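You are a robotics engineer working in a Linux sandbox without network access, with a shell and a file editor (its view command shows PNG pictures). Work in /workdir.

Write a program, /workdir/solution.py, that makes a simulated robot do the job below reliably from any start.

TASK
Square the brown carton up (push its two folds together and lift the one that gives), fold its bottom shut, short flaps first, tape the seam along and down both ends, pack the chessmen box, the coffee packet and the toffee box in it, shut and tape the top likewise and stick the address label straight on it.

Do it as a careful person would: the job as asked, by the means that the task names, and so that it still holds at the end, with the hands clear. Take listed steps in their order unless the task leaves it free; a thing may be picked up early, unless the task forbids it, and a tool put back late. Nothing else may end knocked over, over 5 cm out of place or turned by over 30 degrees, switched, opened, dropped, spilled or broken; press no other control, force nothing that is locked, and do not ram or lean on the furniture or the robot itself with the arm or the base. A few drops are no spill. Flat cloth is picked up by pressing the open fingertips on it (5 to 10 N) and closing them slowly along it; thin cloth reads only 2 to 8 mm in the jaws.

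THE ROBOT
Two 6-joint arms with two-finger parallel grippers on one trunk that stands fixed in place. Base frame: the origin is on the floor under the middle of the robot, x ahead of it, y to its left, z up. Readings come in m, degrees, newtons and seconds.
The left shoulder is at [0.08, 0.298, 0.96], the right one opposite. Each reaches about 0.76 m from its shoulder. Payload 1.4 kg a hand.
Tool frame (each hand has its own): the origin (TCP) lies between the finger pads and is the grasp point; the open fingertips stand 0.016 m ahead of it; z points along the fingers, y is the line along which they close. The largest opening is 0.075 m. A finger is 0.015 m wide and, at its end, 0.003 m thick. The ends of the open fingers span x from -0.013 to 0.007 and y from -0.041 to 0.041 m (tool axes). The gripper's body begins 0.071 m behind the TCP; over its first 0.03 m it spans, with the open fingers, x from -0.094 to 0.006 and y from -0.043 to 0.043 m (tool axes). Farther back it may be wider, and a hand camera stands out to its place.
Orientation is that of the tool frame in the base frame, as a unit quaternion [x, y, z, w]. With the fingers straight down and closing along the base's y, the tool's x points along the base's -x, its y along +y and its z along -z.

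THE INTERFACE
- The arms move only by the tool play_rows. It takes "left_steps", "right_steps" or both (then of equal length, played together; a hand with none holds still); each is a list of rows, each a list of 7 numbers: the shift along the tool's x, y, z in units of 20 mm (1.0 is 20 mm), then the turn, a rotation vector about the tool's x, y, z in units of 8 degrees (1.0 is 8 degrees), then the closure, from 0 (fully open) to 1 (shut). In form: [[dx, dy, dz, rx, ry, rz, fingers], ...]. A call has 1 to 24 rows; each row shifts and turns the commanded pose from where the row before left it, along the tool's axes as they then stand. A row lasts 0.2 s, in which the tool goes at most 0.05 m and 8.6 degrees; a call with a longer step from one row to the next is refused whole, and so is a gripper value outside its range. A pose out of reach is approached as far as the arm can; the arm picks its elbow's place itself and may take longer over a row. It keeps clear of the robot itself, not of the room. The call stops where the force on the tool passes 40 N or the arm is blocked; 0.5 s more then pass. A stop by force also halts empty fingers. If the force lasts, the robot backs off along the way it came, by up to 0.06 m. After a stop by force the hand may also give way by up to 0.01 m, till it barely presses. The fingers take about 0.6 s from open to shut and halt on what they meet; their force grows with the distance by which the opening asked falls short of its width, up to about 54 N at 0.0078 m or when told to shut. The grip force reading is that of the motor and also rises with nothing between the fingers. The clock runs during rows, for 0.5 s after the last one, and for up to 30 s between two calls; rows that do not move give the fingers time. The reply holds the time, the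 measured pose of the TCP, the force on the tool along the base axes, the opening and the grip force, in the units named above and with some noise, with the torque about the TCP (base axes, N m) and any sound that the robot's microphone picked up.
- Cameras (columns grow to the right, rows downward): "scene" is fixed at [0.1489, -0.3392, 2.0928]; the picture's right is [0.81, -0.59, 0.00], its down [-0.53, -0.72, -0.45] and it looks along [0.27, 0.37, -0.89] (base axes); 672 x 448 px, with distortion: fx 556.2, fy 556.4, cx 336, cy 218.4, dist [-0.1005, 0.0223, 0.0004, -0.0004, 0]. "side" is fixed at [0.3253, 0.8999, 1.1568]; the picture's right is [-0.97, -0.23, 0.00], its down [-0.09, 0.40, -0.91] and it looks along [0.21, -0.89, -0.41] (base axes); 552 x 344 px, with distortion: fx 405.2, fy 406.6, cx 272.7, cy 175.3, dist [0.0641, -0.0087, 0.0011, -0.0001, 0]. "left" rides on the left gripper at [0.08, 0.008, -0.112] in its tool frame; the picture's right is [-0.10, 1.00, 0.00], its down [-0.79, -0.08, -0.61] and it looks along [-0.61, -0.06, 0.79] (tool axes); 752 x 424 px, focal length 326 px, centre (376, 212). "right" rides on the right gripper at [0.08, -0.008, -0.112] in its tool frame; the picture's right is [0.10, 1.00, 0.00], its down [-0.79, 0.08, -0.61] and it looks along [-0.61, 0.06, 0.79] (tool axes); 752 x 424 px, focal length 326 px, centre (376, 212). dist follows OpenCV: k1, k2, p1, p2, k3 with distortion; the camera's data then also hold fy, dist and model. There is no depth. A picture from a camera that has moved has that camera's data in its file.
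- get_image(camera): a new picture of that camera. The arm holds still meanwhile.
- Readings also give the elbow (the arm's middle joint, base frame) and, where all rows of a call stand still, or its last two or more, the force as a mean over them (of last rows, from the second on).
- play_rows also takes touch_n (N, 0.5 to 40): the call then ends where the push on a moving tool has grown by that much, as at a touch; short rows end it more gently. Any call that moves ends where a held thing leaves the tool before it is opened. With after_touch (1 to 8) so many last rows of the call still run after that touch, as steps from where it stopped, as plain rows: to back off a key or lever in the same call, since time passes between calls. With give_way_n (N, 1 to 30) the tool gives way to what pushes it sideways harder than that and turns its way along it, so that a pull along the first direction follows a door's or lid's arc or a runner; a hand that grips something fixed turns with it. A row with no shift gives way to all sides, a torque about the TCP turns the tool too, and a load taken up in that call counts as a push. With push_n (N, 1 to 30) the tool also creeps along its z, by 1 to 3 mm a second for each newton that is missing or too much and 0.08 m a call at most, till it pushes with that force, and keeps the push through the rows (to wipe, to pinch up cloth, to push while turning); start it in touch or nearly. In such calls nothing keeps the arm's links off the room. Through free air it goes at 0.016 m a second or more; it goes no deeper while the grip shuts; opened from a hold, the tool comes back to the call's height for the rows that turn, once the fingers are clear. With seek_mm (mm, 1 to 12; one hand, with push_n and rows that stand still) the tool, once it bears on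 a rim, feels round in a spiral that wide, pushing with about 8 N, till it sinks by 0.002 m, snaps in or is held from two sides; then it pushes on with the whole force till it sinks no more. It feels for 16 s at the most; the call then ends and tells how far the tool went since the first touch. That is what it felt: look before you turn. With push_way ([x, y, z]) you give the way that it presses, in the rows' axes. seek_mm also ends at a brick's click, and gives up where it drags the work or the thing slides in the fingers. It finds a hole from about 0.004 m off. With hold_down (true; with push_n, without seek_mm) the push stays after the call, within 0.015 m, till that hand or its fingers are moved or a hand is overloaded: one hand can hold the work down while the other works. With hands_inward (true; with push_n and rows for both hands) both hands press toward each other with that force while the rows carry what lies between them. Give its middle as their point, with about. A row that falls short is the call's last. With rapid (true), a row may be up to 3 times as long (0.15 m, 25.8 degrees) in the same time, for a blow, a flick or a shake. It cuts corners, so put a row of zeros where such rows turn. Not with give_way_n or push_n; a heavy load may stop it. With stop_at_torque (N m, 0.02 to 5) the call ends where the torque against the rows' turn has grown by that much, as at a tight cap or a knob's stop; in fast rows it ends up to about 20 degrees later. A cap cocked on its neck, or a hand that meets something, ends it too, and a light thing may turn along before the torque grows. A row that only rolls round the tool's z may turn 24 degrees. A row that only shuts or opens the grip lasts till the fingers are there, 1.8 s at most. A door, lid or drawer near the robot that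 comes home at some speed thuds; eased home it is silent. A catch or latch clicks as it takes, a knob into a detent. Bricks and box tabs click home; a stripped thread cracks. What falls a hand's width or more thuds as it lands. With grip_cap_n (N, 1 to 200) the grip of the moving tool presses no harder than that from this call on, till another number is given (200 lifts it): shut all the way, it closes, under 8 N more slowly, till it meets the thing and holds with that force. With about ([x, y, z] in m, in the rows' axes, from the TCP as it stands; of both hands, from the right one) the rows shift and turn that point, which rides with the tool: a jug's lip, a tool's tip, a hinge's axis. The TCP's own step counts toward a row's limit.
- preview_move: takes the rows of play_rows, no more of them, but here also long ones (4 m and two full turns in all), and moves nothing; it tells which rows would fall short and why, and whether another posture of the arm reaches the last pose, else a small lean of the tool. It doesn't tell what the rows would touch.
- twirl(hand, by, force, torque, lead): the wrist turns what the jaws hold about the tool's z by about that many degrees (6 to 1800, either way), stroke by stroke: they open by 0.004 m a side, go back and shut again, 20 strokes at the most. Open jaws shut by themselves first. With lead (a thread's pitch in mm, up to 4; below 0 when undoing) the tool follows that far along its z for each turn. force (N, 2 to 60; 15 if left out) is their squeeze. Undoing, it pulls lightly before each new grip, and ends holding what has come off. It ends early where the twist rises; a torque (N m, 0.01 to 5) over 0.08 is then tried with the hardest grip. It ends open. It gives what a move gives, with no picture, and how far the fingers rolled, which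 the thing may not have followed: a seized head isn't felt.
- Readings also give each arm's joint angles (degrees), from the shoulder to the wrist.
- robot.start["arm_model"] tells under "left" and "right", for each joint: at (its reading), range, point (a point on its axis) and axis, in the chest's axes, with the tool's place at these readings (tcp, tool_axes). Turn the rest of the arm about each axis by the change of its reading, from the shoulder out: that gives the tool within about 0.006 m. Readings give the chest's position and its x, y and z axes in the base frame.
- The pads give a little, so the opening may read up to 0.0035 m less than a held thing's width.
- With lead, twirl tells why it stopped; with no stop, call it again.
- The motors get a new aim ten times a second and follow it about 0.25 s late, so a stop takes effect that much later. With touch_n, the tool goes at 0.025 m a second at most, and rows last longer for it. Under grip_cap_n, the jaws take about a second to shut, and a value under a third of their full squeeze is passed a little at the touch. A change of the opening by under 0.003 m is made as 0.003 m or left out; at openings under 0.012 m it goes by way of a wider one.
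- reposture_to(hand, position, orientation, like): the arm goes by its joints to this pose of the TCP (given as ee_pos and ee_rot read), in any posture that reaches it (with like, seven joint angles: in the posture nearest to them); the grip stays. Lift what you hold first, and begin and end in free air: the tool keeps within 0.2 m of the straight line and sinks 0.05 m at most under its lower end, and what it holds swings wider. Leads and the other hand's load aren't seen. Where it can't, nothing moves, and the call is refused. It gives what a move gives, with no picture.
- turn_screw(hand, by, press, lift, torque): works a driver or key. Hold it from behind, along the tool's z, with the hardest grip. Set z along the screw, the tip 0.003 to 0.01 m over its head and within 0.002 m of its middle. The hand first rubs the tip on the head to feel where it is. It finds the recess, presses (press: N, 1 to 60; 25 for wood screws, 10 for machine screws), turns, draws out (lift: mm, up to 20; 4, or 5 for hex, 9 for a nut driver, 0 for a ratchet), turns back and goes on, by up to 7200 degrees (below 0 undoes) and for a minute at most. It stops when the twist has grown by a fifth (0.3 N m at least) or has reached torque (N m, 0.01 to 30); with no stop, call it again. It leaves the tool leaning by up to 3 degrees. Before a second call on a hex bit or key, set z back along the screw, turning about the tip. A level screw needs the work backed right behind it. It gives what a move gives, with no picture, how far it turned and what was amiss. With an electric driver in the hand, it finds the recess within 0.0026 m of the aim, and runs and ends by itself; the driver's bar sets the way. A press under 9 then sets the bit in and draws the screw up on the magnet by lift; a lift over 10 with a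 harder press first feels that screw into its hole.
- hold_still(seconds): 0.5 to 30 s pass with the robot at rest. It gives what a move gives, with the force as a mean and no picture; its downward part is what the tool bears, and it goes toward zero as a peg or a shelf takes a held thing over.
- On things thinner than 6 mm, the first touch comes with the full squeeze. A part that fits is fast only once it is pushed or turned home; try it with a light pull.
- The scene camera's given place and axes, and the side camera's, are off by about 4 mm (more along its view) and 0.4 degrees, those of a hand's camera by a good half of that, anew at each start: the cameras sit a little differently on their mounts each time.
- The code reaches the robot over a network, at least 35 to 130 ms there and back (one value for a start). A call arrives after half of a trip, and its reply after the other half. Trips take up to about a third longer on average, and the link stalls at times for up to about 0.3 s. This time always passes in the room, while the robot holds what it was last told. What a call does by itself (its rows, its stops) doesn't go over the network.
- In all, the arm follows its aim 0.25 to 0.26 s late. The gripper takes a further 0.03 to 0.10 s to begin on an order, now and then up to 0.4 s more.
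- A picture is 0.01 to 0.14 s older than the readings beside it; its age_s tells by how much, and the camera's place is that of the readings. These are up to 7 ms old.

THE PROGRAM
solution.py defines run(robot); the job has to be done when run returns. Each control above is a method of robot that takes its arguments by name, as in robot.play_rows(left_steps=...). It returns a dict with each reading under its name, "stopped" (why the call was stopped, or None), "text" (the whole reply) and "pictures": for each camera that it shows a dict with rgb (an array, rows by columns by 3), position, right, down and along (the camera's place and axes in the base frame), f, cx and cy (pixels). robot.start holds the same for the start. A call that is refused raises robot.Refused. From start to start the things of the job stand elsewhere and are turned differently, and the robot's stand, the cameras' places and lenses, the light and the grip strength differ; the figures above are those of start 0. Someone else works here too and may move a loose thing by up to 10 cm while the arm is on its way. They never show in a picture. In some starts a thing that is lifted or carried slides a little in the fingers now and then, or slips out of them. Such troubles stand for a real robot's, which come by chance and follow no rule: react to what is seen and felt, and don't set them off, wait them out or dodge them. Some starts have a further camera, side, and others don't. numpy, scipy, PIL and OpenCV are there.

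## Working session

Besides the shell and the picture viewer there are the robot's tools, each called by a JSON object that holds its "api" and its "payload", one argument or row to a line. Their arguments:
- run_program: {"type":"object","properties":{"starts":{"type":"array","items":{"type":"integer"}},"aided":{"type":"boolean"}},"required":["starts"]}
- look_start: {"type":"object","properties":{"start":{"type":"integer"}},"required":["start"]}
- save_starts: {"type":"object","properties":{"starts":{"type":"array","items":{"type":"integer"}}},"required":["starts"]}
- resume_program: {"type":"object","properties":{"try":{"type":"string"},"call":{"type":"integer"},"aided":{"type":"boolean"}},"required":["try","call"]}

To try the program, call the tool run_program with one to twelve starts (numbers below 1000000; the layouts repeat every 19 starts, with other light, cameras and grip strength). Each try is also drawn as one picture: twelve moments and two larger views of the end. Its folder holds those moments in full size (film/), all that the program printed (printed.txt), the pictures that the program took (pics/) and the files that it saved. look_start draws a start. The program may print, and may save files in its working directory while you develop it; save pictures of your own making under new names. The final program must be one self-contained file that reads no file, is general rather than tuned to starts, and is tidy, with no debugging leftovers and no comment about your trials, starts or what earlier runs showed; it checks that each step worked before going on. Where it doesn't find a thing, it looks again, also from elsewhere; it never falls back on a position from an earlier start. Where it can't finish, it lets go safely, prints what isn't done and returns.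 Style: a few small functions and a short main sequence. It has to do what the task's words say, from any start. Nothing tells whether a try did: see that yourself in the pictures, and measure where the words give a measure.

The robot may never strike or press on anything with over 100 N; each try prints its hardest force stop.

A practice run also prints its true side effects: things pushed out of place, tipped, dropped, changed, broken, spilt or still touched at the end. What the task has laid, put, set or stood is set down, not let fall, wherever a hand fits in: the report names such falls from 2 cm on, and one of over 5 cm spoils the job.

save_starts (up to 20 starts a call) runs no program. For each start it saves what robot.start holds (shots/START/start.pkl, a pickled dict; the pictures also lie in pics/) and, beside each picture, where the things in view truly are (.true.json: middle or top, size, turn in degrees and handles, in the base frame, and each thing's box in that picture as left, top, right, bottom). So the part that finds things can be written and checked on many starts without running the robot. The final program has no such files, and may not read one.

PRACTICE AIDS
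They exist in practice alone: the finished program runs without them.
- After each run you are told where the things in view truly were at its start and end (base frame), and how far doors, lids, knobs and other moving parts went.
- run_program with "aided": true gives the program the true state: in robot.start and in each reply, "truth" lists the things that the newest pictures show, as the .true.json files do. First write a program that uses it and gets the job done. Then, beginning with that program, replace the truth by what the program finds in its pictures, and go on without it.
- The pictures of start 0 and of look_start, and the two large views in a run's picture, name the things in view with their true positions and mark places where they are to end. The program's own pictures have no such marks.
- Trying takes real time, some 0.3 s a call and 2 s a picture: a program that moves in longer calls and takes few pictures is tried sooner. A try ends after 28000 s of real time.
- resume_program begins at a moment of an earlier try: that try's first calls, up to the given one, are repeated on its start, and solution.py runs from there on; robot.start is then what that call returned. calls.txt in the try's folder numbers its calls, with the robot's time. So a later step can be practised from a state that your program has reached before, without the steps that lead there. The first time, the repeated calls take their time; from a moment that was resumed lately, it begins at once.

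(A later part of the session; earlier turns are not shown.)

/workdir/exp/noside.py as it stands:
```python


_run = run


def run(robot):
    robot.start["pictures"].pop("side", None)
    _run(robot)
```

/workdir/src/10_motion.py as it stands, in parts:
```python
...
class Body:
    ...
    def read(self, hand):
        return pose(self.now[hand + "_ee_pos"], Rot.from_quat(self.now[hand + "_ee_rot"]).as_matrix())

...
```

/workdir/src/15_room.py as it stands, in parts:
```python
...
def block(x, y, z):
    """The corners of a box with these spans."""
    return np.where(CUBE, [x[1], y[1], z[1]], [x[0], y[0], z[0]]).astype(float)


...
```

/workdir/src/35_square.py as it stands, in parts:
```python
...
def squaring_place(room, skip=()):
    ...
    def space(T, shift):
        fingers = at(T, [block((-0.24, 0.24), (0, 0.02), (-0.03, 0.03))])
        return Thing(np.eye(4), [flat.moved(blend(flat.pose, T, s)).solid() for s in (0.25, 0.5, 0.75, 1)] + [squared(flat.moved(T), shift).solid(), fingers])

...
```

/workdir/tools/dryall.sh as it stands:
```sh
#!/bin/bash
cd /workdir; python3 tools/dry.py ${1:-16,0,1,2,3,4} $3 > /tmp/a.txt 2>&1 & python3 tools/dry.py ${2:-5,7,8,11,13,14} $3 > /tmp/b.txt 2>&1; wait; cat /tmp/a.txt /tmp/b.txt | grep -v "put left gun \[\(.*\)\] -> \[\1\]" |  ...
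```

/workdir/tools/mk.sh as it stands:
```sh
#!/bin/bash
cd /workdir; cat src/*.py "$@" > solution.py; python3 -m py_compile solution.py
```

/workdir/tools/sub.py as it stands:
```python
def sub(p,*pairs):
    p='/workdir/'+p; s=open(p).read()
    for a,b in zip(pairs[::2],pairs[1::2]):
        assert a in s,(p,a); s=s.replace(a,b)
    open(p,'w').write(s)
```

```bash
cd /workdir; cat tools/dry.py | head -40; ls v/states; python3 - <<'E'
exec(open('/workdir/tools/sub.py').read())
sub('src/35_square.py','block((-0.24, 0.24), (0, 0.02), (-0.03, 0.03))','block((-0.245, 0.25), (0, 0.02), (-0.06, 0.02))')
E
```

```text
"""dry.py LAYOUTS [first last] [-v]: runs the steps on a phantom robot."""
exec(open('/workdir/tools/env.py').read())
import time,io,contextlib
VERB='-v' in sys.argv; A=[a for a in sys.argv[1:] if a[0]!='-']
def phantom(s):
    b,room=world(s); b.now=dict(b.now); Q={}
    def setp(h,T): Q[h]=b.arm[h].solve(T)[0]; b.goal[h]=Step(T)
    for h in HANDS: setp(h,REST[h])
    b.joints=lambda h:Q[h]; b.opening=lambda h:room.things[room.held[h][0]].size[1]*(room.held[h][0]!='label') if h in room.held else 0.075*(1-b.closure[h])
    b.wait=lambda s:None; b.W={}; b.rows=0
    def note(k,v,where):
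        if v<b.W.get(k,(99,))[0]: b.W[k]=(v,where)
    def play(tracks,**o):
        st=[f for f in traceback.extract_stack() if '/src/' in f.filename and not any(x in f.filename for x in('10_','15_','80_'))]; where='/'.join(f'{f.name}:{f.lineno}' for f in st[-2:])
        G={h:room.gauge(h,('carton','fingers',*HANDS,*[n for n in room.things if n in MODELS and st and st[-1].name in('pick','put','clamp','let_go')])) for h in tracks}
        for steps in zip(*tracks.values()):
            b.rows+=1
            for h,s_ in zip(tracks,steps):
                b.arm[h].order(s_.T,s_.wrench); Q[h],m=b.arm[h].solve(s_.T); note('m'+h[0],m,where); b.goal[h]=s_
            for h in tracks:
                if h not in room.held or st and st[-1].name not in('pick','put'): note('room',G[h](Q[h])*1000,h[0]+' '+where)
            (c1,r1),(c2,r2)=((room.besides() if room.sealed and len(room.packed)==3 and "label" in room.things else room).shape(h,Q[h]) for h in HANDS); note('arms',(cdist(c1,c2)-r1[:,None]-r2).min()*1000,where)
        b.heard+='rip'+'snap'*('tape_far_end' in where and b.heard=='')
    room.seen['carton']=room.things['carton']; b.play=play; b.dry=lambda tag:None
    return b,room
look=lambda b:[]
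locate=lambda room,name,views,guesses,roam=0:room.things.__setitem__(name,guesses[0]) or room.seen.__setitem__(name,guesses[0]) or True
actual_grip=lambda v,t:TAPING
View=lambda *a:0
bare_spots=lambda *a:0
level_fingertip=lambda *a:0.003
refine=lambda views,scores,thing,spread:(1,thing)
report=lambda *a:0
seen_pinch=lambda b,room,v:room.held["right"][1]
_push=turn_feeder
def turn_feeder(b,room,d):
    _push(b,room,d); T=room.things['label'].pose@pose((0.026+0.55*d,0,0),turn(Z,360*d))@pose(-0.026*X)
    room.things.update(label=MODELS['label'].moved(T),feeder=Thing(T,FEEDER))
def clamp(b,hand,width,force=0): b.grip(hand,1,6); b.clamped[hand]=width
_lead=lead_roller
20.pkl
22.pkl
25.pkl
28.pkl
29.pkl
34.pkl
```

```bash
cd /workdir; for s in 95 103 104 105 106 107 108 115 116 117 118 119 120 121 128 129 130 131 132; do cp runs/08[89]_start$s/state1.pkl v/states/$s.pkl; done; sed -n 40,80p tools/dry.py | cut -c1-220; tools/mk.sh; time tools/dryall.sh 95,103,104,105,106,107,108,115,116,117 118,119,120,121,128,129,130,131,132 "1 3" | sed 's/work.*packing[^;]*;//; s/([0-9.]*, -\?[0-9.]*)//g'
```

```text
_lead=lead_roller
def lead_roller(*a,**k):
    p=_lead(*a,**k); return p-0.02*Z*(p[0]>0.135)
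_put=put
def put(b,room,hand,T):
    print('  put',hand,room.held[hand][0],room.things[room.held[hand][0]].pose[:2,3].round(2),'->',T[:2,3].round(2),round(heading(T)),room.ease); _put(b,room,hand,T)
_drag=drag
def drag(b,room,name,goal,spots,force):
    print('  drag',*spots,name,room.things[name].pose[:2,3].round(2),round(heading(room.things[name].pose)),'->',goal[:2,3].round(2),round(heading(goal))); _drag(b,room,name,goal,spots,force)
if __name__=='__main__':
  for s in map(int,A[0].split(',')):
    b,room=phantom(s); print('#### layout',s)
    for k,(text,step) in list(enumerate(STEPS))[1:int(A[1])+1 if len(A)>1 else 99]:
        b.W={}; t=time.time(); err_=None
        try: free_hands(b,room); review(b,room); step(b,room)
        except Trouble as e: err_=str(e)+' @ '+'/'.join(f'{f.name}:{f.lineno}' for f in traceback.extract_tb(sys.exc_info()[2]) if '/src/' in f.filename)
        bad={k_:(round(v),w) for k_,(v,w) in b.W.items() if VERB or v<dict(arms=22,room=5).get(k_,3)}
        if bad or err_ or VERB or time.time()-t>8: print(f' {k} {text[:14]} {time.time()-t:.0f}s',*[f'{k_}={v}({w})' for k_,(v,w) in bad.items()],'!! '+err_ if err_ else '')
        if err_: break
    print('  rows',b.rows)

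## 95;
## 103;
## 104;
## 105;
## 106;
## 107;
## 108;
## 115;
## 116;
## 117;
## 118;
## 119;
## 120;
## 121;
## 128;
## 129;
## 130;
## 131;
## 132;
real	0m20.266s
user	0m31.591s
sys	0m0.209s
```

```bash
cd /workdir; time tools/dryall.sh 95,103,104,105,106,107,108,115,116,117 118,119,120,121,128,129,130,131,132 3 | sed 's/work.*packing[^;]*;//; s/([0-9.]*, -\?[0-9.]*)//g; s/\[[^]]*\]//g; s/ -> */>/g; s/left right carton//g; s/  */ /g'
```

```text
## 95; R coffee >-30 ; drag -106>-92; 2 lay the carton 12s ;
## 103; drag -107>-92;
## 104; R chess >-90 ; R toffee >60 ; drag -90>-92; 2 lay the carton 12s ;
## 105; L toffee >-30 ; drag -86>-84; 2 lay the carton 12s ml=3(shift:42/put:69) ;
## 106; drag -90>-92;
## 107; drag -90>-92;
## 108; R chess >0 ; drag -100>-92; 2 lay the carton 8s ;
## 115; R chess >0 ; L toffee >0 ; drag -102>-92; 2 lay the carton 13s ;
## 116; L toffee >90 ; drag -108>-92; 2 lay the carton 9s ;
## 117; R chess >0 ; drag -87>-92;
## 118; R chess >30 ; R toffee >-90 ; drag -90>-92; 2 lay the carton 12s ;
## 119; R toffee >30 ; drag -112>-84; 2 lay the carton 10s ;
## 120; R chess >180 ;
## 121; drag -43>-84;
## 128; R chess >-60 ; R toffee >0 ; drag -103>-92; 2 lay the carton 12s ;
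## 129; R chess >30 ; drag -94>-92;
## 130; R toffee >60 ;
## 131; L toffee >-30 ; 2 lay the carton 8s ;
## 132; drag -103>-84;
real	1m55.847s
user	3m23.037s
sys	0m0.952s
```

```bash
cd /workdir; rm -rf old/src_091; cp -r src old/src_091; tools/mk.sh exp/noside.py
```

```text
(no output)
```

{"api": "run_program", "payload": {
  "starts": [133,137,138,140,141,142,143,144,145,146,147,150],
  "aided": true
}}

```text
start 133: the program ran to its end; ended at 1081 s after 570 calls; force stops 0; side effects: none; picture: runs/091_start133/film.png
truly, at the start (base frame, m): brown carton middle [0.493, 0.303, 0.742], turned -106.0 degrees; chessmen box middle [0.646, -0.042, 0.761], turned -18.0 degrees; brown carton inside top [0.45, 0.316, 0.818], turned -106.0 degrees; coffee packet middle [0.642, -0.203, 0.76], turned 158.0 degrees; toffee box middle [0.681, 0.186, 0.757], turned -172.0 degrees; address label middle [0.438, -0.089, 0.815], turned -84.0 degrees; brown carton back bottom flap middle [0.366, 0.184, 0.751], turned to 0.0 degrees (shut 90.0, open 0.0); brown carton front bottom flap middle [0.408, 0.328, 0.742], turned to 0.0 degrees (shut 90.0, open 0.0); brown carton right bottom flap middle [0.36, 0.149, 0.744], turned to -0.0 degrees (shut 90.0, open 0.0); brown carton left bottom flap middle [0.421, 0.361, 0.748], turned to 0.0 degrees (shut 90.0, open 0.0); brown carton back wall middle [0.452, 0.159, 0.751], turned to 178.0 degrees (shut 90.0, open 0.0); brown carton right wall middle [0.442, 0.125, 0.744], turned to 2.0 degrees (shut 90.0, open 0.0); brown carton left wall middle [0.503, 0.337, 0.748], turned to 2.0 degrees (shut 90.0, open 0.0); brown carton back top flap middle [0.537, 0.135, 0.751], turned to 0.0 degrees (shut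 90.0, open 0.0); brown carton front top flap middle [0.579, 0.279, 0.742], turned to 0.0 degrees (shut 90.0, open 0.0); brown carton left top flap middle [0.585, 0.314, 0.748], turned to 0.0 degrees (shut 90.0, open 0.0)
truly, at the end (base frame, m): brown carton middle [0.464, 0.064, 0.792], turned -132.0 degrees; chessmen box middle [0.431, 0.075, 0.768], turned -134.0 degrees; brown carton inside top [0.407, 0.116, 0.748], turned -132.0 degrees; coffee packet middle [0.375, 0.119, 0.766], turned -133.0 degrees; toffee box middle [0.4, 0.099, 0.806], turned 50.0 degrees; address label middle [0.424, 0.094, 0.845], turned -42.0 degrees; brown carton back top flap middle [0.377, 0.141, 0.843], turned to 90.3 degrees (shut 90.0, open 0.0); brown carton left top flap middle [0.456, 0.17, 0.838], turned to 91.7 degrees (shut 90.0, open 0.0); brown carton back wall middle [0.349, 0.166, 0.792], turned to 90.5 degrees (shut 90.0, open 0.0); brown carton left wall middle [0.481, 0.199, 0.792], turned to 89.5 degrees (shut 90.0, open 0.0); brown carton front top flap middle [0.435, 0.09, 0.843], turned to 90.3 degrees (shut 90.0, open 0.0); brown carton right top flap middle [0.357, 0.061, 0.839], turned to 90.0 degrees (shut 90.0, open 0.0); brown carton back bottom flap middle [0.377, 0.141, 0.742], turned to 90.0 degrees (shut 90.0, open 0.0); brown carton left bottom flap middle [0.456, 0.17, 0.745], turned to 89.7 degrees (shut 90.0, open 0.0); label feeder middle [0.464, -0.086, 0.777], turned -84.0 degrees; brown carton right wall middle [0.331, 0.032, 0.792], turned to 89.5 degrees (shut 90.0, open 0.0)
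truly, parts that move: brown carton back bottom flap turns from 90 (shut) to 0 (open) degrees: 0 at the start, -10.8 to 90.3 on the way, 90 at the end; brown carton front bottom flap turns from 90 (shut) to 0 (open) degrees: 0 at the start, -0.3 to 90.6 on the way, 90 at the end; brown carton right bottom flap turns from 90 (shut) to 0 (open) degrees: -0 at the start, -0 to 98.7 on the way, 89.7 at the end; brown carton left bottom flap turns from 90 (shut) to 0 (open) degrees: 0 at the start, 0 to 150.9 on the way, 89.7 at the end; brown carton back wall turns from 90 (shut) to 0 (open) degrees: 178 at the start, 45 to 178 on the way, 90.5 at the end; brown carton right wall turns from 90 (shut) to 0 (open) degrees: 2 at the start, 2 to 135 on the way, 89.5 at the end; brown carton left wall turns from 90 (shut) to 0 (open) degrees: 2 at the start, 2 to 135 on the way, 89.5 at the end; brown carton back top flap turns from 90 (shut) to 0 (open) degrees: 0 at the start, -4.1 to 90.4 on the way, 90.3 at the end

start 137: the program ran to its end; ended at 405 s after 197 calls; force stops 6, the hardest at 66 N; side effects: none; picture: runs/091_start137/film.png
truly, at the start (base frame, m): brown carton middle [0.325, 0.24, 0.742], turned -90.0 degrees; chessmen box middle [0.47, -0.14, 0.761], turned 0.0 degrees; brown carton inside top [0.28, 0.24, 0.818], turned -90.0 degrees; coffee packet middle [0.452, -0.257, 0.76], turned 89.0 degrees; toffee box middle [0.553, -0.035, 0.757], turned 98.0 degrees; address label middle [0.255, -0.205, 0.815], turned -90.0 degrees; brown carton back wall middle [0.325, 0.09, 0.751], turned to 178.0 degrees (shut 90.0, open 0.0); brown carton back bottom flap middle [0.236, 0.09, 0.751], turned to 0.0 degrees (shut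 90.0, open 0.0); brown carton front bottom flap middle [0.236, 0.24, 0.742], turned to 0.0 degrees (shut 90.0, open 0.0); brown carton left wall middle [0.325, 0.275, 0.748], turned to 2.0 degrees (shut 90.0, open 0.0); brown carton left bottom flap middle [0.24, 0.275, 0.748], turned to 0.0 degrees (shut 90.0, open 0.0); brown carton back top flap middle [0.414, 0.09, 0.751], turned to 0.0 degrees (shut 90.0, open 0.0); brown carton front top flap middle [0.414, 0.24, 0.742], turned to 0.0 degrees (shut 90.0, open 0.0); brown carton left top flap middle [0.41, 0.275, 0.748], turned to 0.0 degrees (shut 90.0, open 0.0); brown carton right top flap middle [0.41, 0.055, 0.744], turned to -0.0 degrees (shut 90.0, open 0.0); label feeder middle [0.281, -0.205, 0.777], turned -90.0 degrees
truly, at the end (base frame, m): brown carton middle [0.325, 0.24, 0.742], turned -90.0 degrees; chessmen box middle [0.492, -0.151, 0.802], turned -88.0 degrees; brown carton inside top [0.28, 0.24, 0.818], turned -90.0 degrees; coffee packet middle [0.452, -0.257, 0.76], turned 89.0 degrees; toffee box middle [0.553, -0.035, 0.757], turned 98.0 degrees; address label middle [0.255, -0.205, 0.815], turned -90.0 degrees; brown carton left wall middle [0.325, 0.275, 0.748], turned to 2.0 degrees (shut 90.0, open 0.0); label feeder middle [0.281, -0.205, 0.777], turned -90.0 degrees; brown carton left bottom flap middle [0.24, 0.275, 0.748], turned to 0.0 degrees (shut 90.0, open 0.0); brown carton left top flap middle [0.41, 0.275, 0.748], turned to 0.0 degrees (shut 90.0, open 0.0); brown carton front bottom flap middle [0.236, 0.24, 0.742], turned to 0.0 degrees (shut 90.0, open 0.0); brown carton front top flap middle [0.414, 0.24, 0.742], turned to 0.0 degrees (shut 90.0, open 0.0); red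 tape gun middle [0.346, 0.557, 0.769], turned -19.0 degrees; brown carton back wall middle [0.325, 0.09, 0.751], turned to 178.0 degrees (shut 90.0, open 0.0); brown carton back bottom flap middle [0.236, 0.09, 0.751], turned to 0.0 degrees (shut 90.0, open 0.0); brown carton back top flap middle [0.414, 0.09, 0.751], turned to 0.0 degrees (shut 90.0, open 0.0)
truly, parts that move: brown carton back wall turns from 90 (shut) to 0 (open) degrees: 178 at the start, 178 to 178 on the way, 178 at the end; brown carton back bottom flap turns from 90 (shut) to 0 (open) degrees: 0 at the start, 0 to 0 on the way, 0 at the end; brown carton front bottom flap turns from 90 (shut) to 0 (open) degrees: 0 at the start, 0 to 0 on the way, 0 at the end; brown carton left wall turns from 90 (shut) to 0 (open) degrees: 2 at the start, 2 to 2 on the way, 2 at the end; brown carton left bottom flap turns from 90 (shut) to 0 (open) degrees: 0 at the start, 0 to 0 on the way, 0 at the end; brown carton back top flap turns from 90 (shut) to 0 (open) degrees: 0 at the start, 0 to 0 on the way, 0 at the end; brown carton front top flap turns from 90 (shut) to 0 (open) degrees: 0 at the start, 0 to 0 on the way, 0 at the end; brown carton left top flap turns from 90 (shut) to 0 (open) degrees: 0 at the start, 0 to 0 on the way, 0 at the end

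start 138: the program ran to its end; ended at 1316 s after 743 calls; force stops 0; side effects: none; picture: runs/091_start138/film.png
truly, at the start (base frame, m): brown carton middle [0.331, 0.289, 0.742], turned -113.0 degrees; chessmen box middle [0.564, -0.133, 0.761], turned 157.0 degrees; brown carton inside top [0.29, 0.306, 0.818], turned -113.0 degrees; coffee packet middle [0.321, -0.343, 0.76], turned -177.0 degrees; toffee box middle [0.531, -0.004, 0.757], turned -156.0 degrees; address label middle [0.313, -0.091, 0.815], turned -98.0 degrees; brown carton left wall middle [0.344, 0.321, 0.748], turned to 2.0 degrees (shut 90.0, open 0.0); brown carton front bottom flap middle [0.249, 0.323, 0.742], turned to 0.0 degrees (shut 90.0, open 0.0); brown carton left bottom flap middle [0.266, 0.354, 0.748], turned to 0.0 degrees (shut 90.0, open 0.0); brown carton back wall middle [0.272, 0.151, 0.751], turned to 178.0 degrees (shut 90.0, open 0.0); brown carton front top flap middle [0.413, 0.254, 0.742], turned to 0.0 degrees (shut 90.0, open 0.0); brown carton left top flap middle [0.423, 0.288, 0.748], turned to 0.0 degrees (shut 90.0, open 0.0); brown carton back bottom flap middle [0.191, 0.185, 0.751], turned to 0.0 degrees (shut 90.0, open 0.0); brown carton back top flap middle [0.354, 0.116, 0.751], turned to 0.0 degrees (shut 90.0, open 0.0); red tape gun middle [0.366, 0.519, 0.769], turned 5.0 degrees; leaflet middle [0.65, 0.276, 0.873], turned -89.0 degrees
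truly, at the end (base frame, m): brown carton middle [0.457, 0.068, 0.792], turned -141.0 degrees; chessmen box middle [0.424, 0.083, 0.768], turned -143.0 degrees; brown carton inside top [0.409, 0.128, 0.748], turned -141.0 degrees; coffee packet middle [0.38, 0.137, 0.766], turned -142.0 degrees; toffee box middle [0.4, 0.116, 0.806], turned 39.0 degrees; address label middle [0.313, -0.091, 0.815], turned -98.0 degrees; brown carton back top flap middle [0.381, 0.165, 0.866], turned to 53.2 degrees (shut 90.0, open 0.0); brown carton back wall middle [0.362, 0.188, 0.792], turned to 89.5 degrees (shut 90.0, open 0.0); brown carton left top flap middle [0.466, 0.175, 0.837], turned to 93.2 degrees (shut 90.0, open 0.0); label feeder middle [0.339, -0.094, 0.777], turned -98.0 degrees; brown carton right top flap middle [0.353, 0.081, 0.841], turned to 87.2 degrees (shut 90.0, open 0.0); brown carton front top flap middle [0.44, 0.09, 0.869], turned to 47.3 degrees (shut 90.0, open 0.0); brown carton left wall middle [0.496, 0.199, 0.792], turned to 90.5 degrees (shut 90.0, open 0.0); brown carton back bottom flap middle [0.386, 0.159, 0.742], turned to 90.0 degrees (shut 90.0, open 0.0); brown carton left bottom flap middle [0.466, 0.175, 0.745], turned to 89.7 degrees (shut 90.0, open 0.0); brown carton right wall middle [0.323, 0.058, 0.792], turned to 90.5 degrees (shut 90.0, open 0.0)
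truly, parts that move: brown carton left wall turns from 90 (shut) to 0 (open) degrees: 2 at the start, 2 to 135 on the way, 90.5 at the end; brown carton front bottom flap turns from 90 (shut) to 0 (open) degrees: 0 at the start, -0.1 to 90.6 on the way, 90 at the end; brown carton left bottom flap turns from 90 (shut) to 0 (open) degrees: 0 at the start, 0 to 152.8 on the way, 89.7 at the end; brown carton back wall turns from 90 (shut) to 0 (open) degrees: 178 at the start, 45 to 178 on the way, 89.5 at the end; brown carton front top flap turns from 90 (shut) to 0 (open) degrees: 0 at the start, -11.3 to 90.3 on the way, 47.3 at the end; brown carton left top flap turns from 90 (shut) to 0 (open) degrees: 0 at the start, 0 to 154.2 on the way, 93.2 at the end; brown carton back bottom flap turns from 90 (shut) to 0 (open) degrees: 0 at the start, -12.1 to 90.4 on the way, 90 at the end; brown carton back top flap turns from 90 (shut) to 0 (open) degrees: 0 at the start, -4.8 to 90.4 on the way, 53.2 at the end

start 140: the program ran to its end; ended at 1209 s after 631 calls; force stops 0; side effects: none; picture: runs/091_start140/film.png
truly, at the start (base frame, m): brown carton middle [0.311, 0.161, 0.742], turned -43.0 degrees; chessmen box middle [0.506, -0.302, 0.761], turned -9.0 degrees; brown carton inside top [0.28, 0.129, 0.818], turned -43.0 degrees; coffee packet middle [0.605, -0.117, 0.76], turned -26.0 degrees; toffee box middle [0.466, -0.136, 0.757], turned -14.0 degrees; address label middle [0.257, -0.204, 0.815], turned -85.0 degrees; label feeder middle [0.283, -0.202, 0.777], turned -85.0 degrees; brown carton front bottom flap middle [0.25, 0.096, 0.742], turned to 0.0 degrees (shut 90.0, open 0.0); brown carton left bottom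 flap middle [0.227, 0.123, 0.748], turned to 0.0 degrees (shut 90.0, open 0.0); brown carton left wall middle [0.285, 0.185, 0.748], turned to 2.0 degrees (shut 90.0, open 0.0); brown carton back bottom flap middle [0.359, -0.006, 0.751], turned to 0.0 degrees (shut 90.0, open 0.0); brown carton back wall middle [0.42, 0.058, 0.751], turned to 178.0 degrees (shut 90.0, open 0.0); brown carton left top flap middle [0.343, 0.247, 0.748], turned to 0.0 degrees (shut 90.0, open 0.0); brown carton front top flap middle [0.372, 0.226, 0.742], turned to 0.0 degrees (shut 90.0, open 0.0); brown carton back top flap middle [0.481, 0.123, 0.751], turned to 0.0 degrees (shut 90.0, open 0.0)
truly, at the end (base frame, m): brown carton middle [0.461, 0.052, 0.792], turned -133.0 degrees; chessmen box middle [0.426, 0.064, 0.768], turned -136.0 degrees; brown carton inside top [0.404, 0.104, 0.748], turned -133.0 degrees; coffee packet middle [0.368, 0.104, 0.766], turned -134.0 degrees; toffee box middle [0.393, 0.091, 0.806], turned 50.0 degrees; address label middle [0.422, 0.083, 0.845], turned -43.0 degrees; brown carton back top flap middle [0.372, 0.126, 0.843], turned to 90.3 degrees (shut 90.0, open 0.0); label feeder middle [0.303, -0.195, 0.777], turned -74.0 degrees; brown carton left top flap middle [0.453, 0.155, 0.837], turned to 93.2 degrees (shut 90.0, open 0.0); brown carton back wall middle [0.344, 0.152, 0.792], turned to 92.4 degrees (shut 90.0, open 0.0); brown carton left wall middle [0.478, 0.184, 0.792], turned to 87.6 degrees (shut 90.0, open 0.0); red tape gun middle [0.4, 0.517, 0.769], turned 28.0 degrees; brown carton front top flap middle [0.433, 0.078, 0.843], turned to 90.3 degrees (shut 90.0, open 0.0); brown carton right top flap middle [0.351,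 0.049, 0.839], turned to 90.0 degrees (shut 90.0, open 0.0); brown carton right wall middle [0.326, 0.02, 0.792], turned to 87.6 degrees (shut 90.0, open 0.0); brown carton back bottom flap middle [0.372, 0.126, 0.742], turned to 90.0 degrees (shut 90.0, open 0.0)
truly, parts that move: brown carton front bottom flap turns from 90 (shut) to 0 (open) degrees: 0 at the start, -0.1 to 90.4 on the way, 90 at the end; brown carton left bottom flap turns from 90 (shut) to 0 (open) degrees: 0 at the start, 0 to 149.8 on the way, 89.7 at the end; brown carton left wall turns from 90 (shut) to 0 (open) degrees: 2 at the start, 2 to 135 on the way, 87.6 at the end; brown carton back bottom flap turns from 90 (shut) to 0 (open) degrees: 0 at the start, -11.6 to 90.3 on the way, 90 at the end; brown carton back wall turns from 90 (shut) to 0 (open) degrees: 178 at the start, 45 to 178 on the way, 92.4 at the end; brown carton left top flap turns from 90 (shut) to 0 (open) degrees: 0 at the start, 0 to 154.1 on the way, 93.2 at the end; brown carton front top flap turns from 90 (shut) to 0 (open) degrees: 0 at the start, -10.5 to 90.4 on the way, 90.3 at the end; brown carton back top flap turns from 90 (shut) to 0 (open) degrees: 0 at the start, -4.1 to 90.4 on the way, 90.3 at the end

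start 141: the program ran to its end; ended at 1174 s after 646 calls; force stops 0; side effects: none; picture: runs/091_start141/film.png
truly, at the start (base frame, m): brown carton middle [0.545, 0.235, 0.742], turned -107.0 degrees; chessmen box middle [0.688, -0.228, 0.761], turned 63.0 degrees; brown carton inside top [0.502, 0.248, 0.818], turned -107.0 degrees; coffee packet middle [0.536, -0.287, 0.76], turned -176.0 degrees; toffee box middle [0.671, 0.064, 0.757], turned 94.0 degrees; address label middle [0.444, -0.13, 0.815], turned -82.0 degrees; brown carton back bottom flap middle [0.415, 0.118, 0.751], turned to 0.0 degrees (shut 90.0, open 0.0); brown carton front bottom flap middle [0.46, 0.261, 0.742], turned to 0.0 degrees (shut 90.0, open 0.0); brown carton left bottom flap middle [0.474, 0.294, 0.748], turned to 0.0 degrees (shut 90.0, open 0.0); brown carton right bottom flap middle [0.408, 0.083, 0.744], turned to -0.0 degrees (shut 90.0, open 0.0); brown carton back wall middle [0.5, 0.092, 0.751], turned to 178.0 degrees (shut 90.0, open 0.0); brown carton left wall middle [0.555, 0.268, 0.748], turned to 2.0 degrees (shut 90.0, open 0.0); brown carton right wall middle [0.489, 0.058, 0.744], turned to 2.0 degrees (shut 90.0, open 0.0); red tape gun middle [0.483, 0.481, 0.769], turned 8.0 degrees; brown carton back top flap middle [0.585, 0.065, 0.751], turned to 0.0 degrees (shut 90.0, open 0.0); brown carton front top flap middle [0.629, 0.208, 0.742], turned to 0.0 degrees (shut 90.0, open 0.0)
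truly, at the end (base frame, m): brown carton middle [0.471, 0.063, 0.792], turned -133.0 degrees; chessmen box middle [0.438, 0.074, 0.768], turned 44.0 degrees; brown carton inside top [0.415, 0.115, 0.748], turned -133.0 degrees; coffee packet middle [0.384, 0.119, 0.767], turned -133.0 degrees; toffee box middle [0.402, 0.104, 0.805], turned 47.0 degrees; address label middle [0.426, 0.094, 0.845], turned -43.0 degrees; brown carton back top flap middle [0.383, 0.137, 0.843], turned to 90.3 degrees (shut 90.0, open 0.0); brown carton left top flap middle [0.465, 0.166, 0.839], turned to 90.5 degrees (shut 90.0, open 0.0); brown carton back wall middle [0.355, 0.163, 0.792], turned to 92.5 degrees (shut 90.0, open 0.0); brown carton left wall middle [0.49, 0.195, 0.792], turned to 87.5 degrees (shut 90.0, open 0.0); brown carton front top flap middle [0.444, 0.089, 0.843], turned to 90.3 degrees (shut 90.0, open 0.0); red tape gun middle [0.483, 0.482, 0.769], turned 8.0 degrees; label feeder middle [0.47, -0.126, 0.777], turned -82.0 degrees; brown carton right top flap middle [0.362, 0.06, 0.839], turned to 90.0 degrees (shut 90.0, open 0.0); brown carton back bottom flap middle [0.383, 0.137, 0.742], turned to 90.0 degrees (shut 90.0, open 0.0); brown carton left bottom flap middle [0.465, 0.166, 0.745], turned to 89.7 degrees (shut 90.0, open 0.0)
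truly, parts that move: brown carton back bottom flap turns from 90 (shut) to 0 (open) degrees: 0 at the start, -11.7 to 90.3 on the way, 90 at the end; brown carton front bottom flap turns from 90 (shut) to 0 (open) degrees: 0 at the start, -0.9 to 90.5 on the way, 90 at the end; brown carton left bottom flap turns from 90 (shut) to 0 (open) degrees: 0 at the start, 0 to 156.5 on the way, 89.7 at the end; brown carton right bottom flap turns from 90 (shut) to 0 (open) degrees: -0 at the start, -0 to 100.4 on the way, 89.7 at the end; brown carton back wall turns from 90 (shut) to 0 (open) degrees: 178 at the start, 45 to 178 on the way, 92.5 at the end; brown carton left wall turns from 90 (shut) to 0 (open) degrees: 2 at the start, 2 to 135 on the way, 87.5 at the end; brown carton right wall turns from 90 (shut) to 0 (open) degrees: 2 at the start, 2 to 135 on the way, 87.5 at the end; brown carton back top flap turns from 90 (shut) to 0 (open) degrees: 0 at the start, -5 to 90.4 on the way, 90.3 at the end

start 142: the program ran to its end; ended at 1164 s after 607 calls; force stops 0; side effects: none; picture: runs/091_start142/film.png
truly, at the start (base frame, m): brown carton middle [0.375, 0.19, 0.742], turned -90.0 degrees; chessmen box middle [0.55, -0.141, 0.761], turned 102.0 degrees; brown carton inside top [0.33, 0.19, 0.818], turned -90.0 degrees; coffee packet middle [0.464, -0.29, 0.76], turned -82.0 degrees; toffee box middle [0.575, 0.021, 0.757], turned -106.0 degrees; address label middle [0.305, -0.255, 0.815], turned -90.0 degrees; brown carton front bottom flap middle [0.286, 0.19, 0.742], turned to 0.0 degrees (shut 90.0, open 0.0); brown carton left bottom flap middle [0.29, 0.225, 0.748], turned to 0.0 degrees (shut 90.0, open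 0.0); brown carton back bottom flap middle [0.286, 0.04, 0.751], turned to 0.0 degrees (shut 90.0, open 0.0); brown carton left wall middle [0.375, 0.225, 0.748], turned to 2.0 degrees (shut 90.0, open 0.0); brown carton back wall middle [0.375, 0.04, 0.751], turned to 178.0 degrees (shut 90.0, open 0.0); brown carton front top flap middle [0.464, 0.19, 0.742], turned to 0.0 degrees (shut 90.0, open 0.0); brown carton left top flap middle [0.46, 0.225, 0.748], turned to 0.0 degrees (shut 90.0, open 0.0); brown carton back top flap middle [0.464, 0.04, 0.751], turned to 0.0 degrees (shut 90.0, open 0.0); label feeder middle [0.331, -0.255, 0.777], turned -90.0 degrees; red tape gun middle [0.454, 0.439, 0.769], turned 10.0 degrees
truly, at the end (base frame, m): brown carton middle [0.469, 0.063, 0.792], turned -133.0 degrees; chessmen box middle [0.433, 0.072, 0.768], turned 44.0 degrees; brown carton inside top [0.413, 0.115, 0.748], turned -133.0 degrees; coffee packet middle [0.38, 0.118, 0.767], turned 46.0 degrees; toffee box middle [0.403, 0.103, 0.805], turned 48.0 degrees; address label middle [0.43, 0.094, 0.845], turned -43.0 degrees; brown carton back top flap middle [0.381, 0.137, 0.843], turned to 90.3 degrees (shut 90.0, open 0.0); label feeder middle [0.331, -0.255, 0.777], turned -90.0 degrees; brown carton left top flap middle [0.463, 0.166, 0.839], turned to 90.0 degrees (shut 90.0, open 0.0); brown carton back wall middle [0.353, 0.164, 0.792], turned to 92.5 degrees (shut 90.0, open 0.0); red tape gun middle [0.453, 0.437, 0.769], turned 10.0 degrees; brown carton left wall middle [0.488, 0.194, 0.792], turned to 87.5 degrees (shut 90.0, open 0.0); brown carton front top flap middle [0.441, 0.089, 0.843], turned to 90.3 degrees (shut 90.0, open 0.0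); brown carton right top flap middle [0.36, 0.061, 0.839], turned to 90.0 degrees (shut 90.0, open 0.0); brown carton back bottom flap middle [0.381, 0.137, 0.742], turned to 90.0 degrees (shut 90.0, open 0.0); brown carton left bottom flap middle [0.463, 0.166, 0.745], turned to 89.7 degrees (shut 90.0, open 0.0)
truly, parts that move: brown carton front bottom flap turns from 90 (shut) to 0 (open) degrees: 0 at the start, -0.6 to 90.3 on the way, 90 at the end; brown carton left bottom flap turns from 90 (shut) to 0 (open) degrees: 0 at the start, 0 to 146.9 on the way, 89.7 at the end; brown carton back bottom flap turns from 90 (shut) to 0 (open) degrees: 0 at the start, -11 to 90.3 on the way, 90 at the end; brown carton left wall turns from 90 (shut) to 0 (open) degrees: 2 at the start, 2 to 135 on the way, 87.5 at the end; brown carton back wall turns from 90 (shut) to 0 (open) degrees: 178 at the start, 45 to 178 on the way, 92.5 at the end; brown carton front top flap turns from 90 (shut) to 0 (open) degrees: 0 at the start, -11.1 to 90.3 on the way, 90.3 at the end; brown carton left top flap turns from 90 (shut) to 0 (open) degrees: 0 at the start, 0 to 148.5 on the way, 90 at the end; brown carton back top flap turns from 90 (shut) to 0 (open) degrees: 0 at the start, -4.7 to 90.5 on the way, 90.3 at the end

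start 143: the program ran to its end; ended at 1153 s after 607 calls; force stops 0; side effects: none; picture: runs/091_start143/film.png
truly, at the start (base frame, m): brown carton middle [0.387, 0.3, 0.742], turned -86.0 degrees; chessmen box middle [0.609, 0.174, 0.761], turned -97.0 degrees; brown carton inside top [0.342, 0.297, 0.818], turned -86.0 degrees; coffee packet middle [0.342, -0.224, 0.76], turned 165.0 degrees; toffee box middle [0.606, -0.026, 0.757], turned -44.0 degrees; address label middle [0.446, -0.039, 0.815], turned -87.0 degrees; brown carton left bottom flap middle [0.3, 0.329, 0.748], turned to 0.0 degrees (shut 90.0, open 0.0); brown carton front bottom flap middle [0.298, 0.294, 0.742], turned to 0.0 degrees (shut 90.0, open 0.0); brown carton left wall middle [0.384, 0.335, 0.748], turned to 2.0 degrees (shut 90.0, open 0.0); brown carton back bottom flap middle [0.31, 0.144, 0.751], turned to 0.0 degrees (shut 90.0, open 0.0); brown carton back wall middle [0.398, 0.151, 0.751], turned to 178.0 degrees (shut 90.0, open 0.0); brown carton left top flap middle [0.469, 0.342, 0.748], turned to 0.0 degrees (shut 90.0, open 0.0); brown carton front top flap middle [0.475, 0.307, 0.742], turned to 0.0 degrees (shut 90.0, open 0.0); brown carton back top flap middle [0.487, 0.158, 0.751], turned to 0.0 degrees (shut 90.0, open 0.0); label feeder middle [0.471, -0.037, 0.777], turned -87.0 degrees
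truly, at the end (base frame, m): brown carton middle [0.457, 0.103, 0.792], turned -135.0 degrees; chessmen box middle [0.425, 0.117, 0.768], turned -138.0 degrees; brown carton inside top [0.403, 0.157, 0.748], turned -135.0 degrees; coffee packet middle [0.374, 0.164, 0.767], turned -134.0 degrees; toffee box middle [0.392, 0.145, 0.805], turned 46.0 degrees; address label middle [0.417, 0.132, 0.845], turned -47.0 degrees; brown carton back top flap middle [0.371, 0.18, 0.843], turned to 90.3 degrees (shut 90.0, open 0.0); brown carton left top flap middle [0.453, 0.206, 0.837], turned to 93.8 degrees (shut 90.0, open 0.0); brown carton back wall middle [0.344, 0.207, 0.792], turned to 92.5 degrees (shut 90.0, open 0.0); brown carton left wall middle [0.479, 0.235, 0.792], turned to 87.5 degrees (shut 90.0, open 0.0); brown carton front top flap middle [0.43, 0.13, 0.843], turned to 90.3 degrees (shut 90.0, open 0.0); brown carton right top flap middle [0.348, 0.104, 0.839], turned to 90.0 degrees (shut 90.0, open 0.0); brown carton back bottom flap middle [0.371, 0.18, 0.742], turned to 90.0 degrees (shut 90.0, open 0.0); brown carton left bottom flap middle [0.453, 0.206, 0.745], turned to 89.7 degrees (shut 90.0, open 0.0); brown carton right wall middle [0.322, 0.076, 0.792], turned to 87.5 degrees (shut 90.0, open 0.0); brown carton front bottom flap middle [0.43, 0.13, 0.742], turned to 90.0 degrees (shut 90.0, open 0.0)
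truly, parts that move: brown carton left bottom flap turns from 90 (shut) to 0 (open) degrees: 0 at the start, 0 to 155.3 on the way, 89.7 at the end; brown carton front bottom flap turns from 90 (shut) to 0 (open) degrees: 0 at the start, -0.5 to 90.4 on the way, 90 at the end; brown carton left wall turns from 90 (shut) to 0 (open) degrees: 2 at the start, 2 to 135 on the way, 87.5 at the end; brown carton back bottom flap turns from 90 (shut) to 0 (open) degrees: 0 at the start, -10.7 to 90.3 on the way, 90 at the end; brown carton back wall turns from 90 (shut) to 0 (open) degrees: 178 at the start, 45 to 178 on the way, 92.5 at the end; brown carton left top flap turns from 90 (shut) to 0 (open) degrees: 0 at the start, 0 to 155.1 on the way, 93.8 at the end; brown carton front top flap turns from 90 (shut) to 0 (open) degrees: 0 at the start, -10.8 to 90.3 on the way, 90.3 at the end; brown carton back top flap turns from 90 (shut) to 0 (open) degrees: 0 at the start, -3.6 to 90.4 on the way, 90.3 at the end

start 144: the program ran to its end; ended at 1431 s after 876 calls; force stops 0; side effects: none; picture: runs/091_start144/film.png
truly, at the start (base frame, m): brown carton middle [0.525, 0.29, 0.742], turned -90.0 degrees; chessmen box middle [0.776, -0.11, 0.761], turned -76.0 degrees; brown carton inside top [0.48, 0.29, 0.818], turned -90.0 degrees; coffee packet middle [0.633, -0.195, 0.76], turned -89.0 degrees; toffee box middle [0.748, 0.07, 0.757], turned -9.0 degrees; address label middle [0.455, -0.155, 0.815], turned -90.0 degrees; brown carton front bottom flap middle [0.436, 0.29, 0.742], turned to 0.0 degrees (shut 90.0, open 0.0); brown carton left bottom flap middle [0.44, 0.325, 0.748], turned to 0.0 degrees (shut 90.0, open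 0.0); brown carton back bottom flap middle [0.436, 0.14, 0.751], turned to 0.0 degrees (shut 90.0, open 0.0); brown carton right bottom flap middle [0.44, 0.105, 0.744], turned to -0.0 degrees (shut 90.0, open 0.0); brown carton left wall middle [0.525, 0.325, 0.748], turned to 2.0 degrees (shut 90.0, open 0.0); brown carton back wall middle [0.525, 0.14, 0.751], turned to 178.0 degrees (shut 90.0, open 0.0); brown carton right wall middle [0.525, 0.105, 0.744], turned to 2.0 degrees (shut 90.0, open 0.0); brown carton left top flap middle [0.61, 0.325, 0.748], turned to 0.0 degrees (shut 90.0, open 0.0); brown carton front top flap middle [0.614, 0.29, 0.742], turned to 0.0 degrees (shut 90.0, open 0.0); brown carton back top flap middle [0.614, 0.14, 0.751], turned to 0.0 degrees (shut 90.0, open 0.0)
truly, at the end (base frame, m): brown carton middle [0.486, 0.177, 0.792], turned -136.0 degrees; chessmen box middle [0.643, -0.029, 0.761], turned -50.0 degrees; brown carton inside top [0.433, 0.232, 0.748], turned -136.0 degrees; coffee packet middle [0.633, -0.195, 0.76], turned -89.0 degrees; toffee box middle [0.748, 0.07, 0.757], turned -9.0 degrees; address label middle [0.455, -0.155, 0.815], turned -90.0 degrees; brown carton back top flap middle [0.375, 0.283, 0.881], turned to 0.3 degrees (shut 90.0, open 0.0); brown carton right top flap middle [0.35, 0.152, 0.877], turned to 0.0 degrees (shut 90.0, open 0.0); brown carton back wall middle [0.375, 0.283, 0.792], turned to 92.6 degrees (shut 90.0, open 0.0); brown carton left top flap middle [0.511, 0.307, 0.877], turned to 0.3 degrees (shut 90.0, open 0.0); brown carton front top flap middle [0.484, 0.179, 0.881], turned to 4.1 degrees (shut 90.0, open 0.0); brown carton right wall middle [0.35, 0.153, 0.792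], turned to 87.4 degrees (shut 90.0, open 0.0); brown carton left wall middle [0.511, 0.307, 0.792], turned to 87.4 degrees (shut 90.0, open 0.0); brown carton back bottom flap middle [0.402, 0.255, 0.742], turned to 90.2 degrees (shut 90.0, open 0.0); brown carton right bottom flap middle [0.377, 0.18, 0.746], turned to 89.9 degrees (shut 90.0, open 0.0); brown carton left bottom flap middle [0.485, 0.28, 0.746], turned to 89.9 degrees (shut 90.0, open 0.0)
truly, parts that move: brown carton front bottom flap turns from 90 (shut) to 0 (open) degrees: 0 at the start, -0.9 to 90.4 on the way, 90.2 at the end; brown carton left bottom flap turns from 90 (shut) to 0 (open) degrees: 0 at the start, 0 to 146.3 on the way, 89.9 at the end; brown carton back bottom flap turns from 90 (shut) to 0 (open) degrees: 0 at the start, -11.5 to 90.3 on the way, 90.2 at the end; brown carton right bottom flap turns from 90 (shut) to 0 (open) degrees: -0 at the start, -0 to 97.4 on the way, 89.9 at the end; brown carton left wall turns from 90 (shut) to 0 (open) degrees: 2 at the start, 2 to 135 on the way, 87.4 at the end; brown carton back wall turns from 90 (shut) to 0 (open) degrees: 178 at the start, 45 to 178 on the way, 92.6 at the end; brown carton right wall turns from 90 (shut) to 0 (open) degrees: 2 at the start, 2 to 135 on the way, 87.4 at the end; brown carton left top flap turns from 90 (shut) to 0 (open) degrees: 0 at the start, 0 to 3 on the way, 0.3 at the end

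start 145: the program ran to its end; ended at 1103 s after 604 calls; force stops 0; side effects: none; picture: runs/091_start145/film.png
truly, at the start (base frame, m): brown carton middle [0.475, 0.29, 0.742], turned -90.0 degrees; chessmen box middle [0.583, -0.146, 0.761], turned -99.0 degrees; brown carton inside top [0.43, 0.29, 0.818], turned -90.0 degrees; coffee packet middle [0.706, -0.194, 0.76], turned 79.0 degrees; toffee box middle [0.708, -0.083, 0.757], turned -9.0 degrees; address label middle [0.405, -0.155, 0.815], turned -90.0 degrees; brown carton back bottom flap middle [0.386, 0.14, 0.751], turned to 0.0 degrees (shut 90.0, open 0.0); brown carton front bottom flap middle [0.386, 0.29, 0.742], turned to 0.0 degrees (shut 90.0, open 0.0); brown carton right bottom flap middle [0.39, 0.105, 0.744], turned to -0.0 degrees (shut 90.0, open 0.0); brown carton left bottom flap middle [0.39, 0.325, 0.748], turned to 0.0 degrees (shut 90.0, open 0.0); brown carton back wall middle [0.475, 0.14, 0.751], turned to 178.0 degrees (shut 90.0, open 0.0); brown carton right wall middle [0.475, 0.105, 0.744], turned to 2.0 degrees (shut 90.0, open 0.0); brown carton left wall middle [0.475, 0.325, 0.748], turned to 2.0 degrees (shut 90.0, open 0.0); brown carton back top flap middle [0.564, 0.14, 0.751], turned to 0.0 degrees (shut 90.0, open 0.0); brown carton right top flap middle [0.56, 0.105, 0.744], turned to -0.0 degrees (shut 90.0, open 0.0); brown carton front top flap middle [0.564, 0.29, 0.742], turned to 0.0 degrees (shut 90.0, open 0.0)
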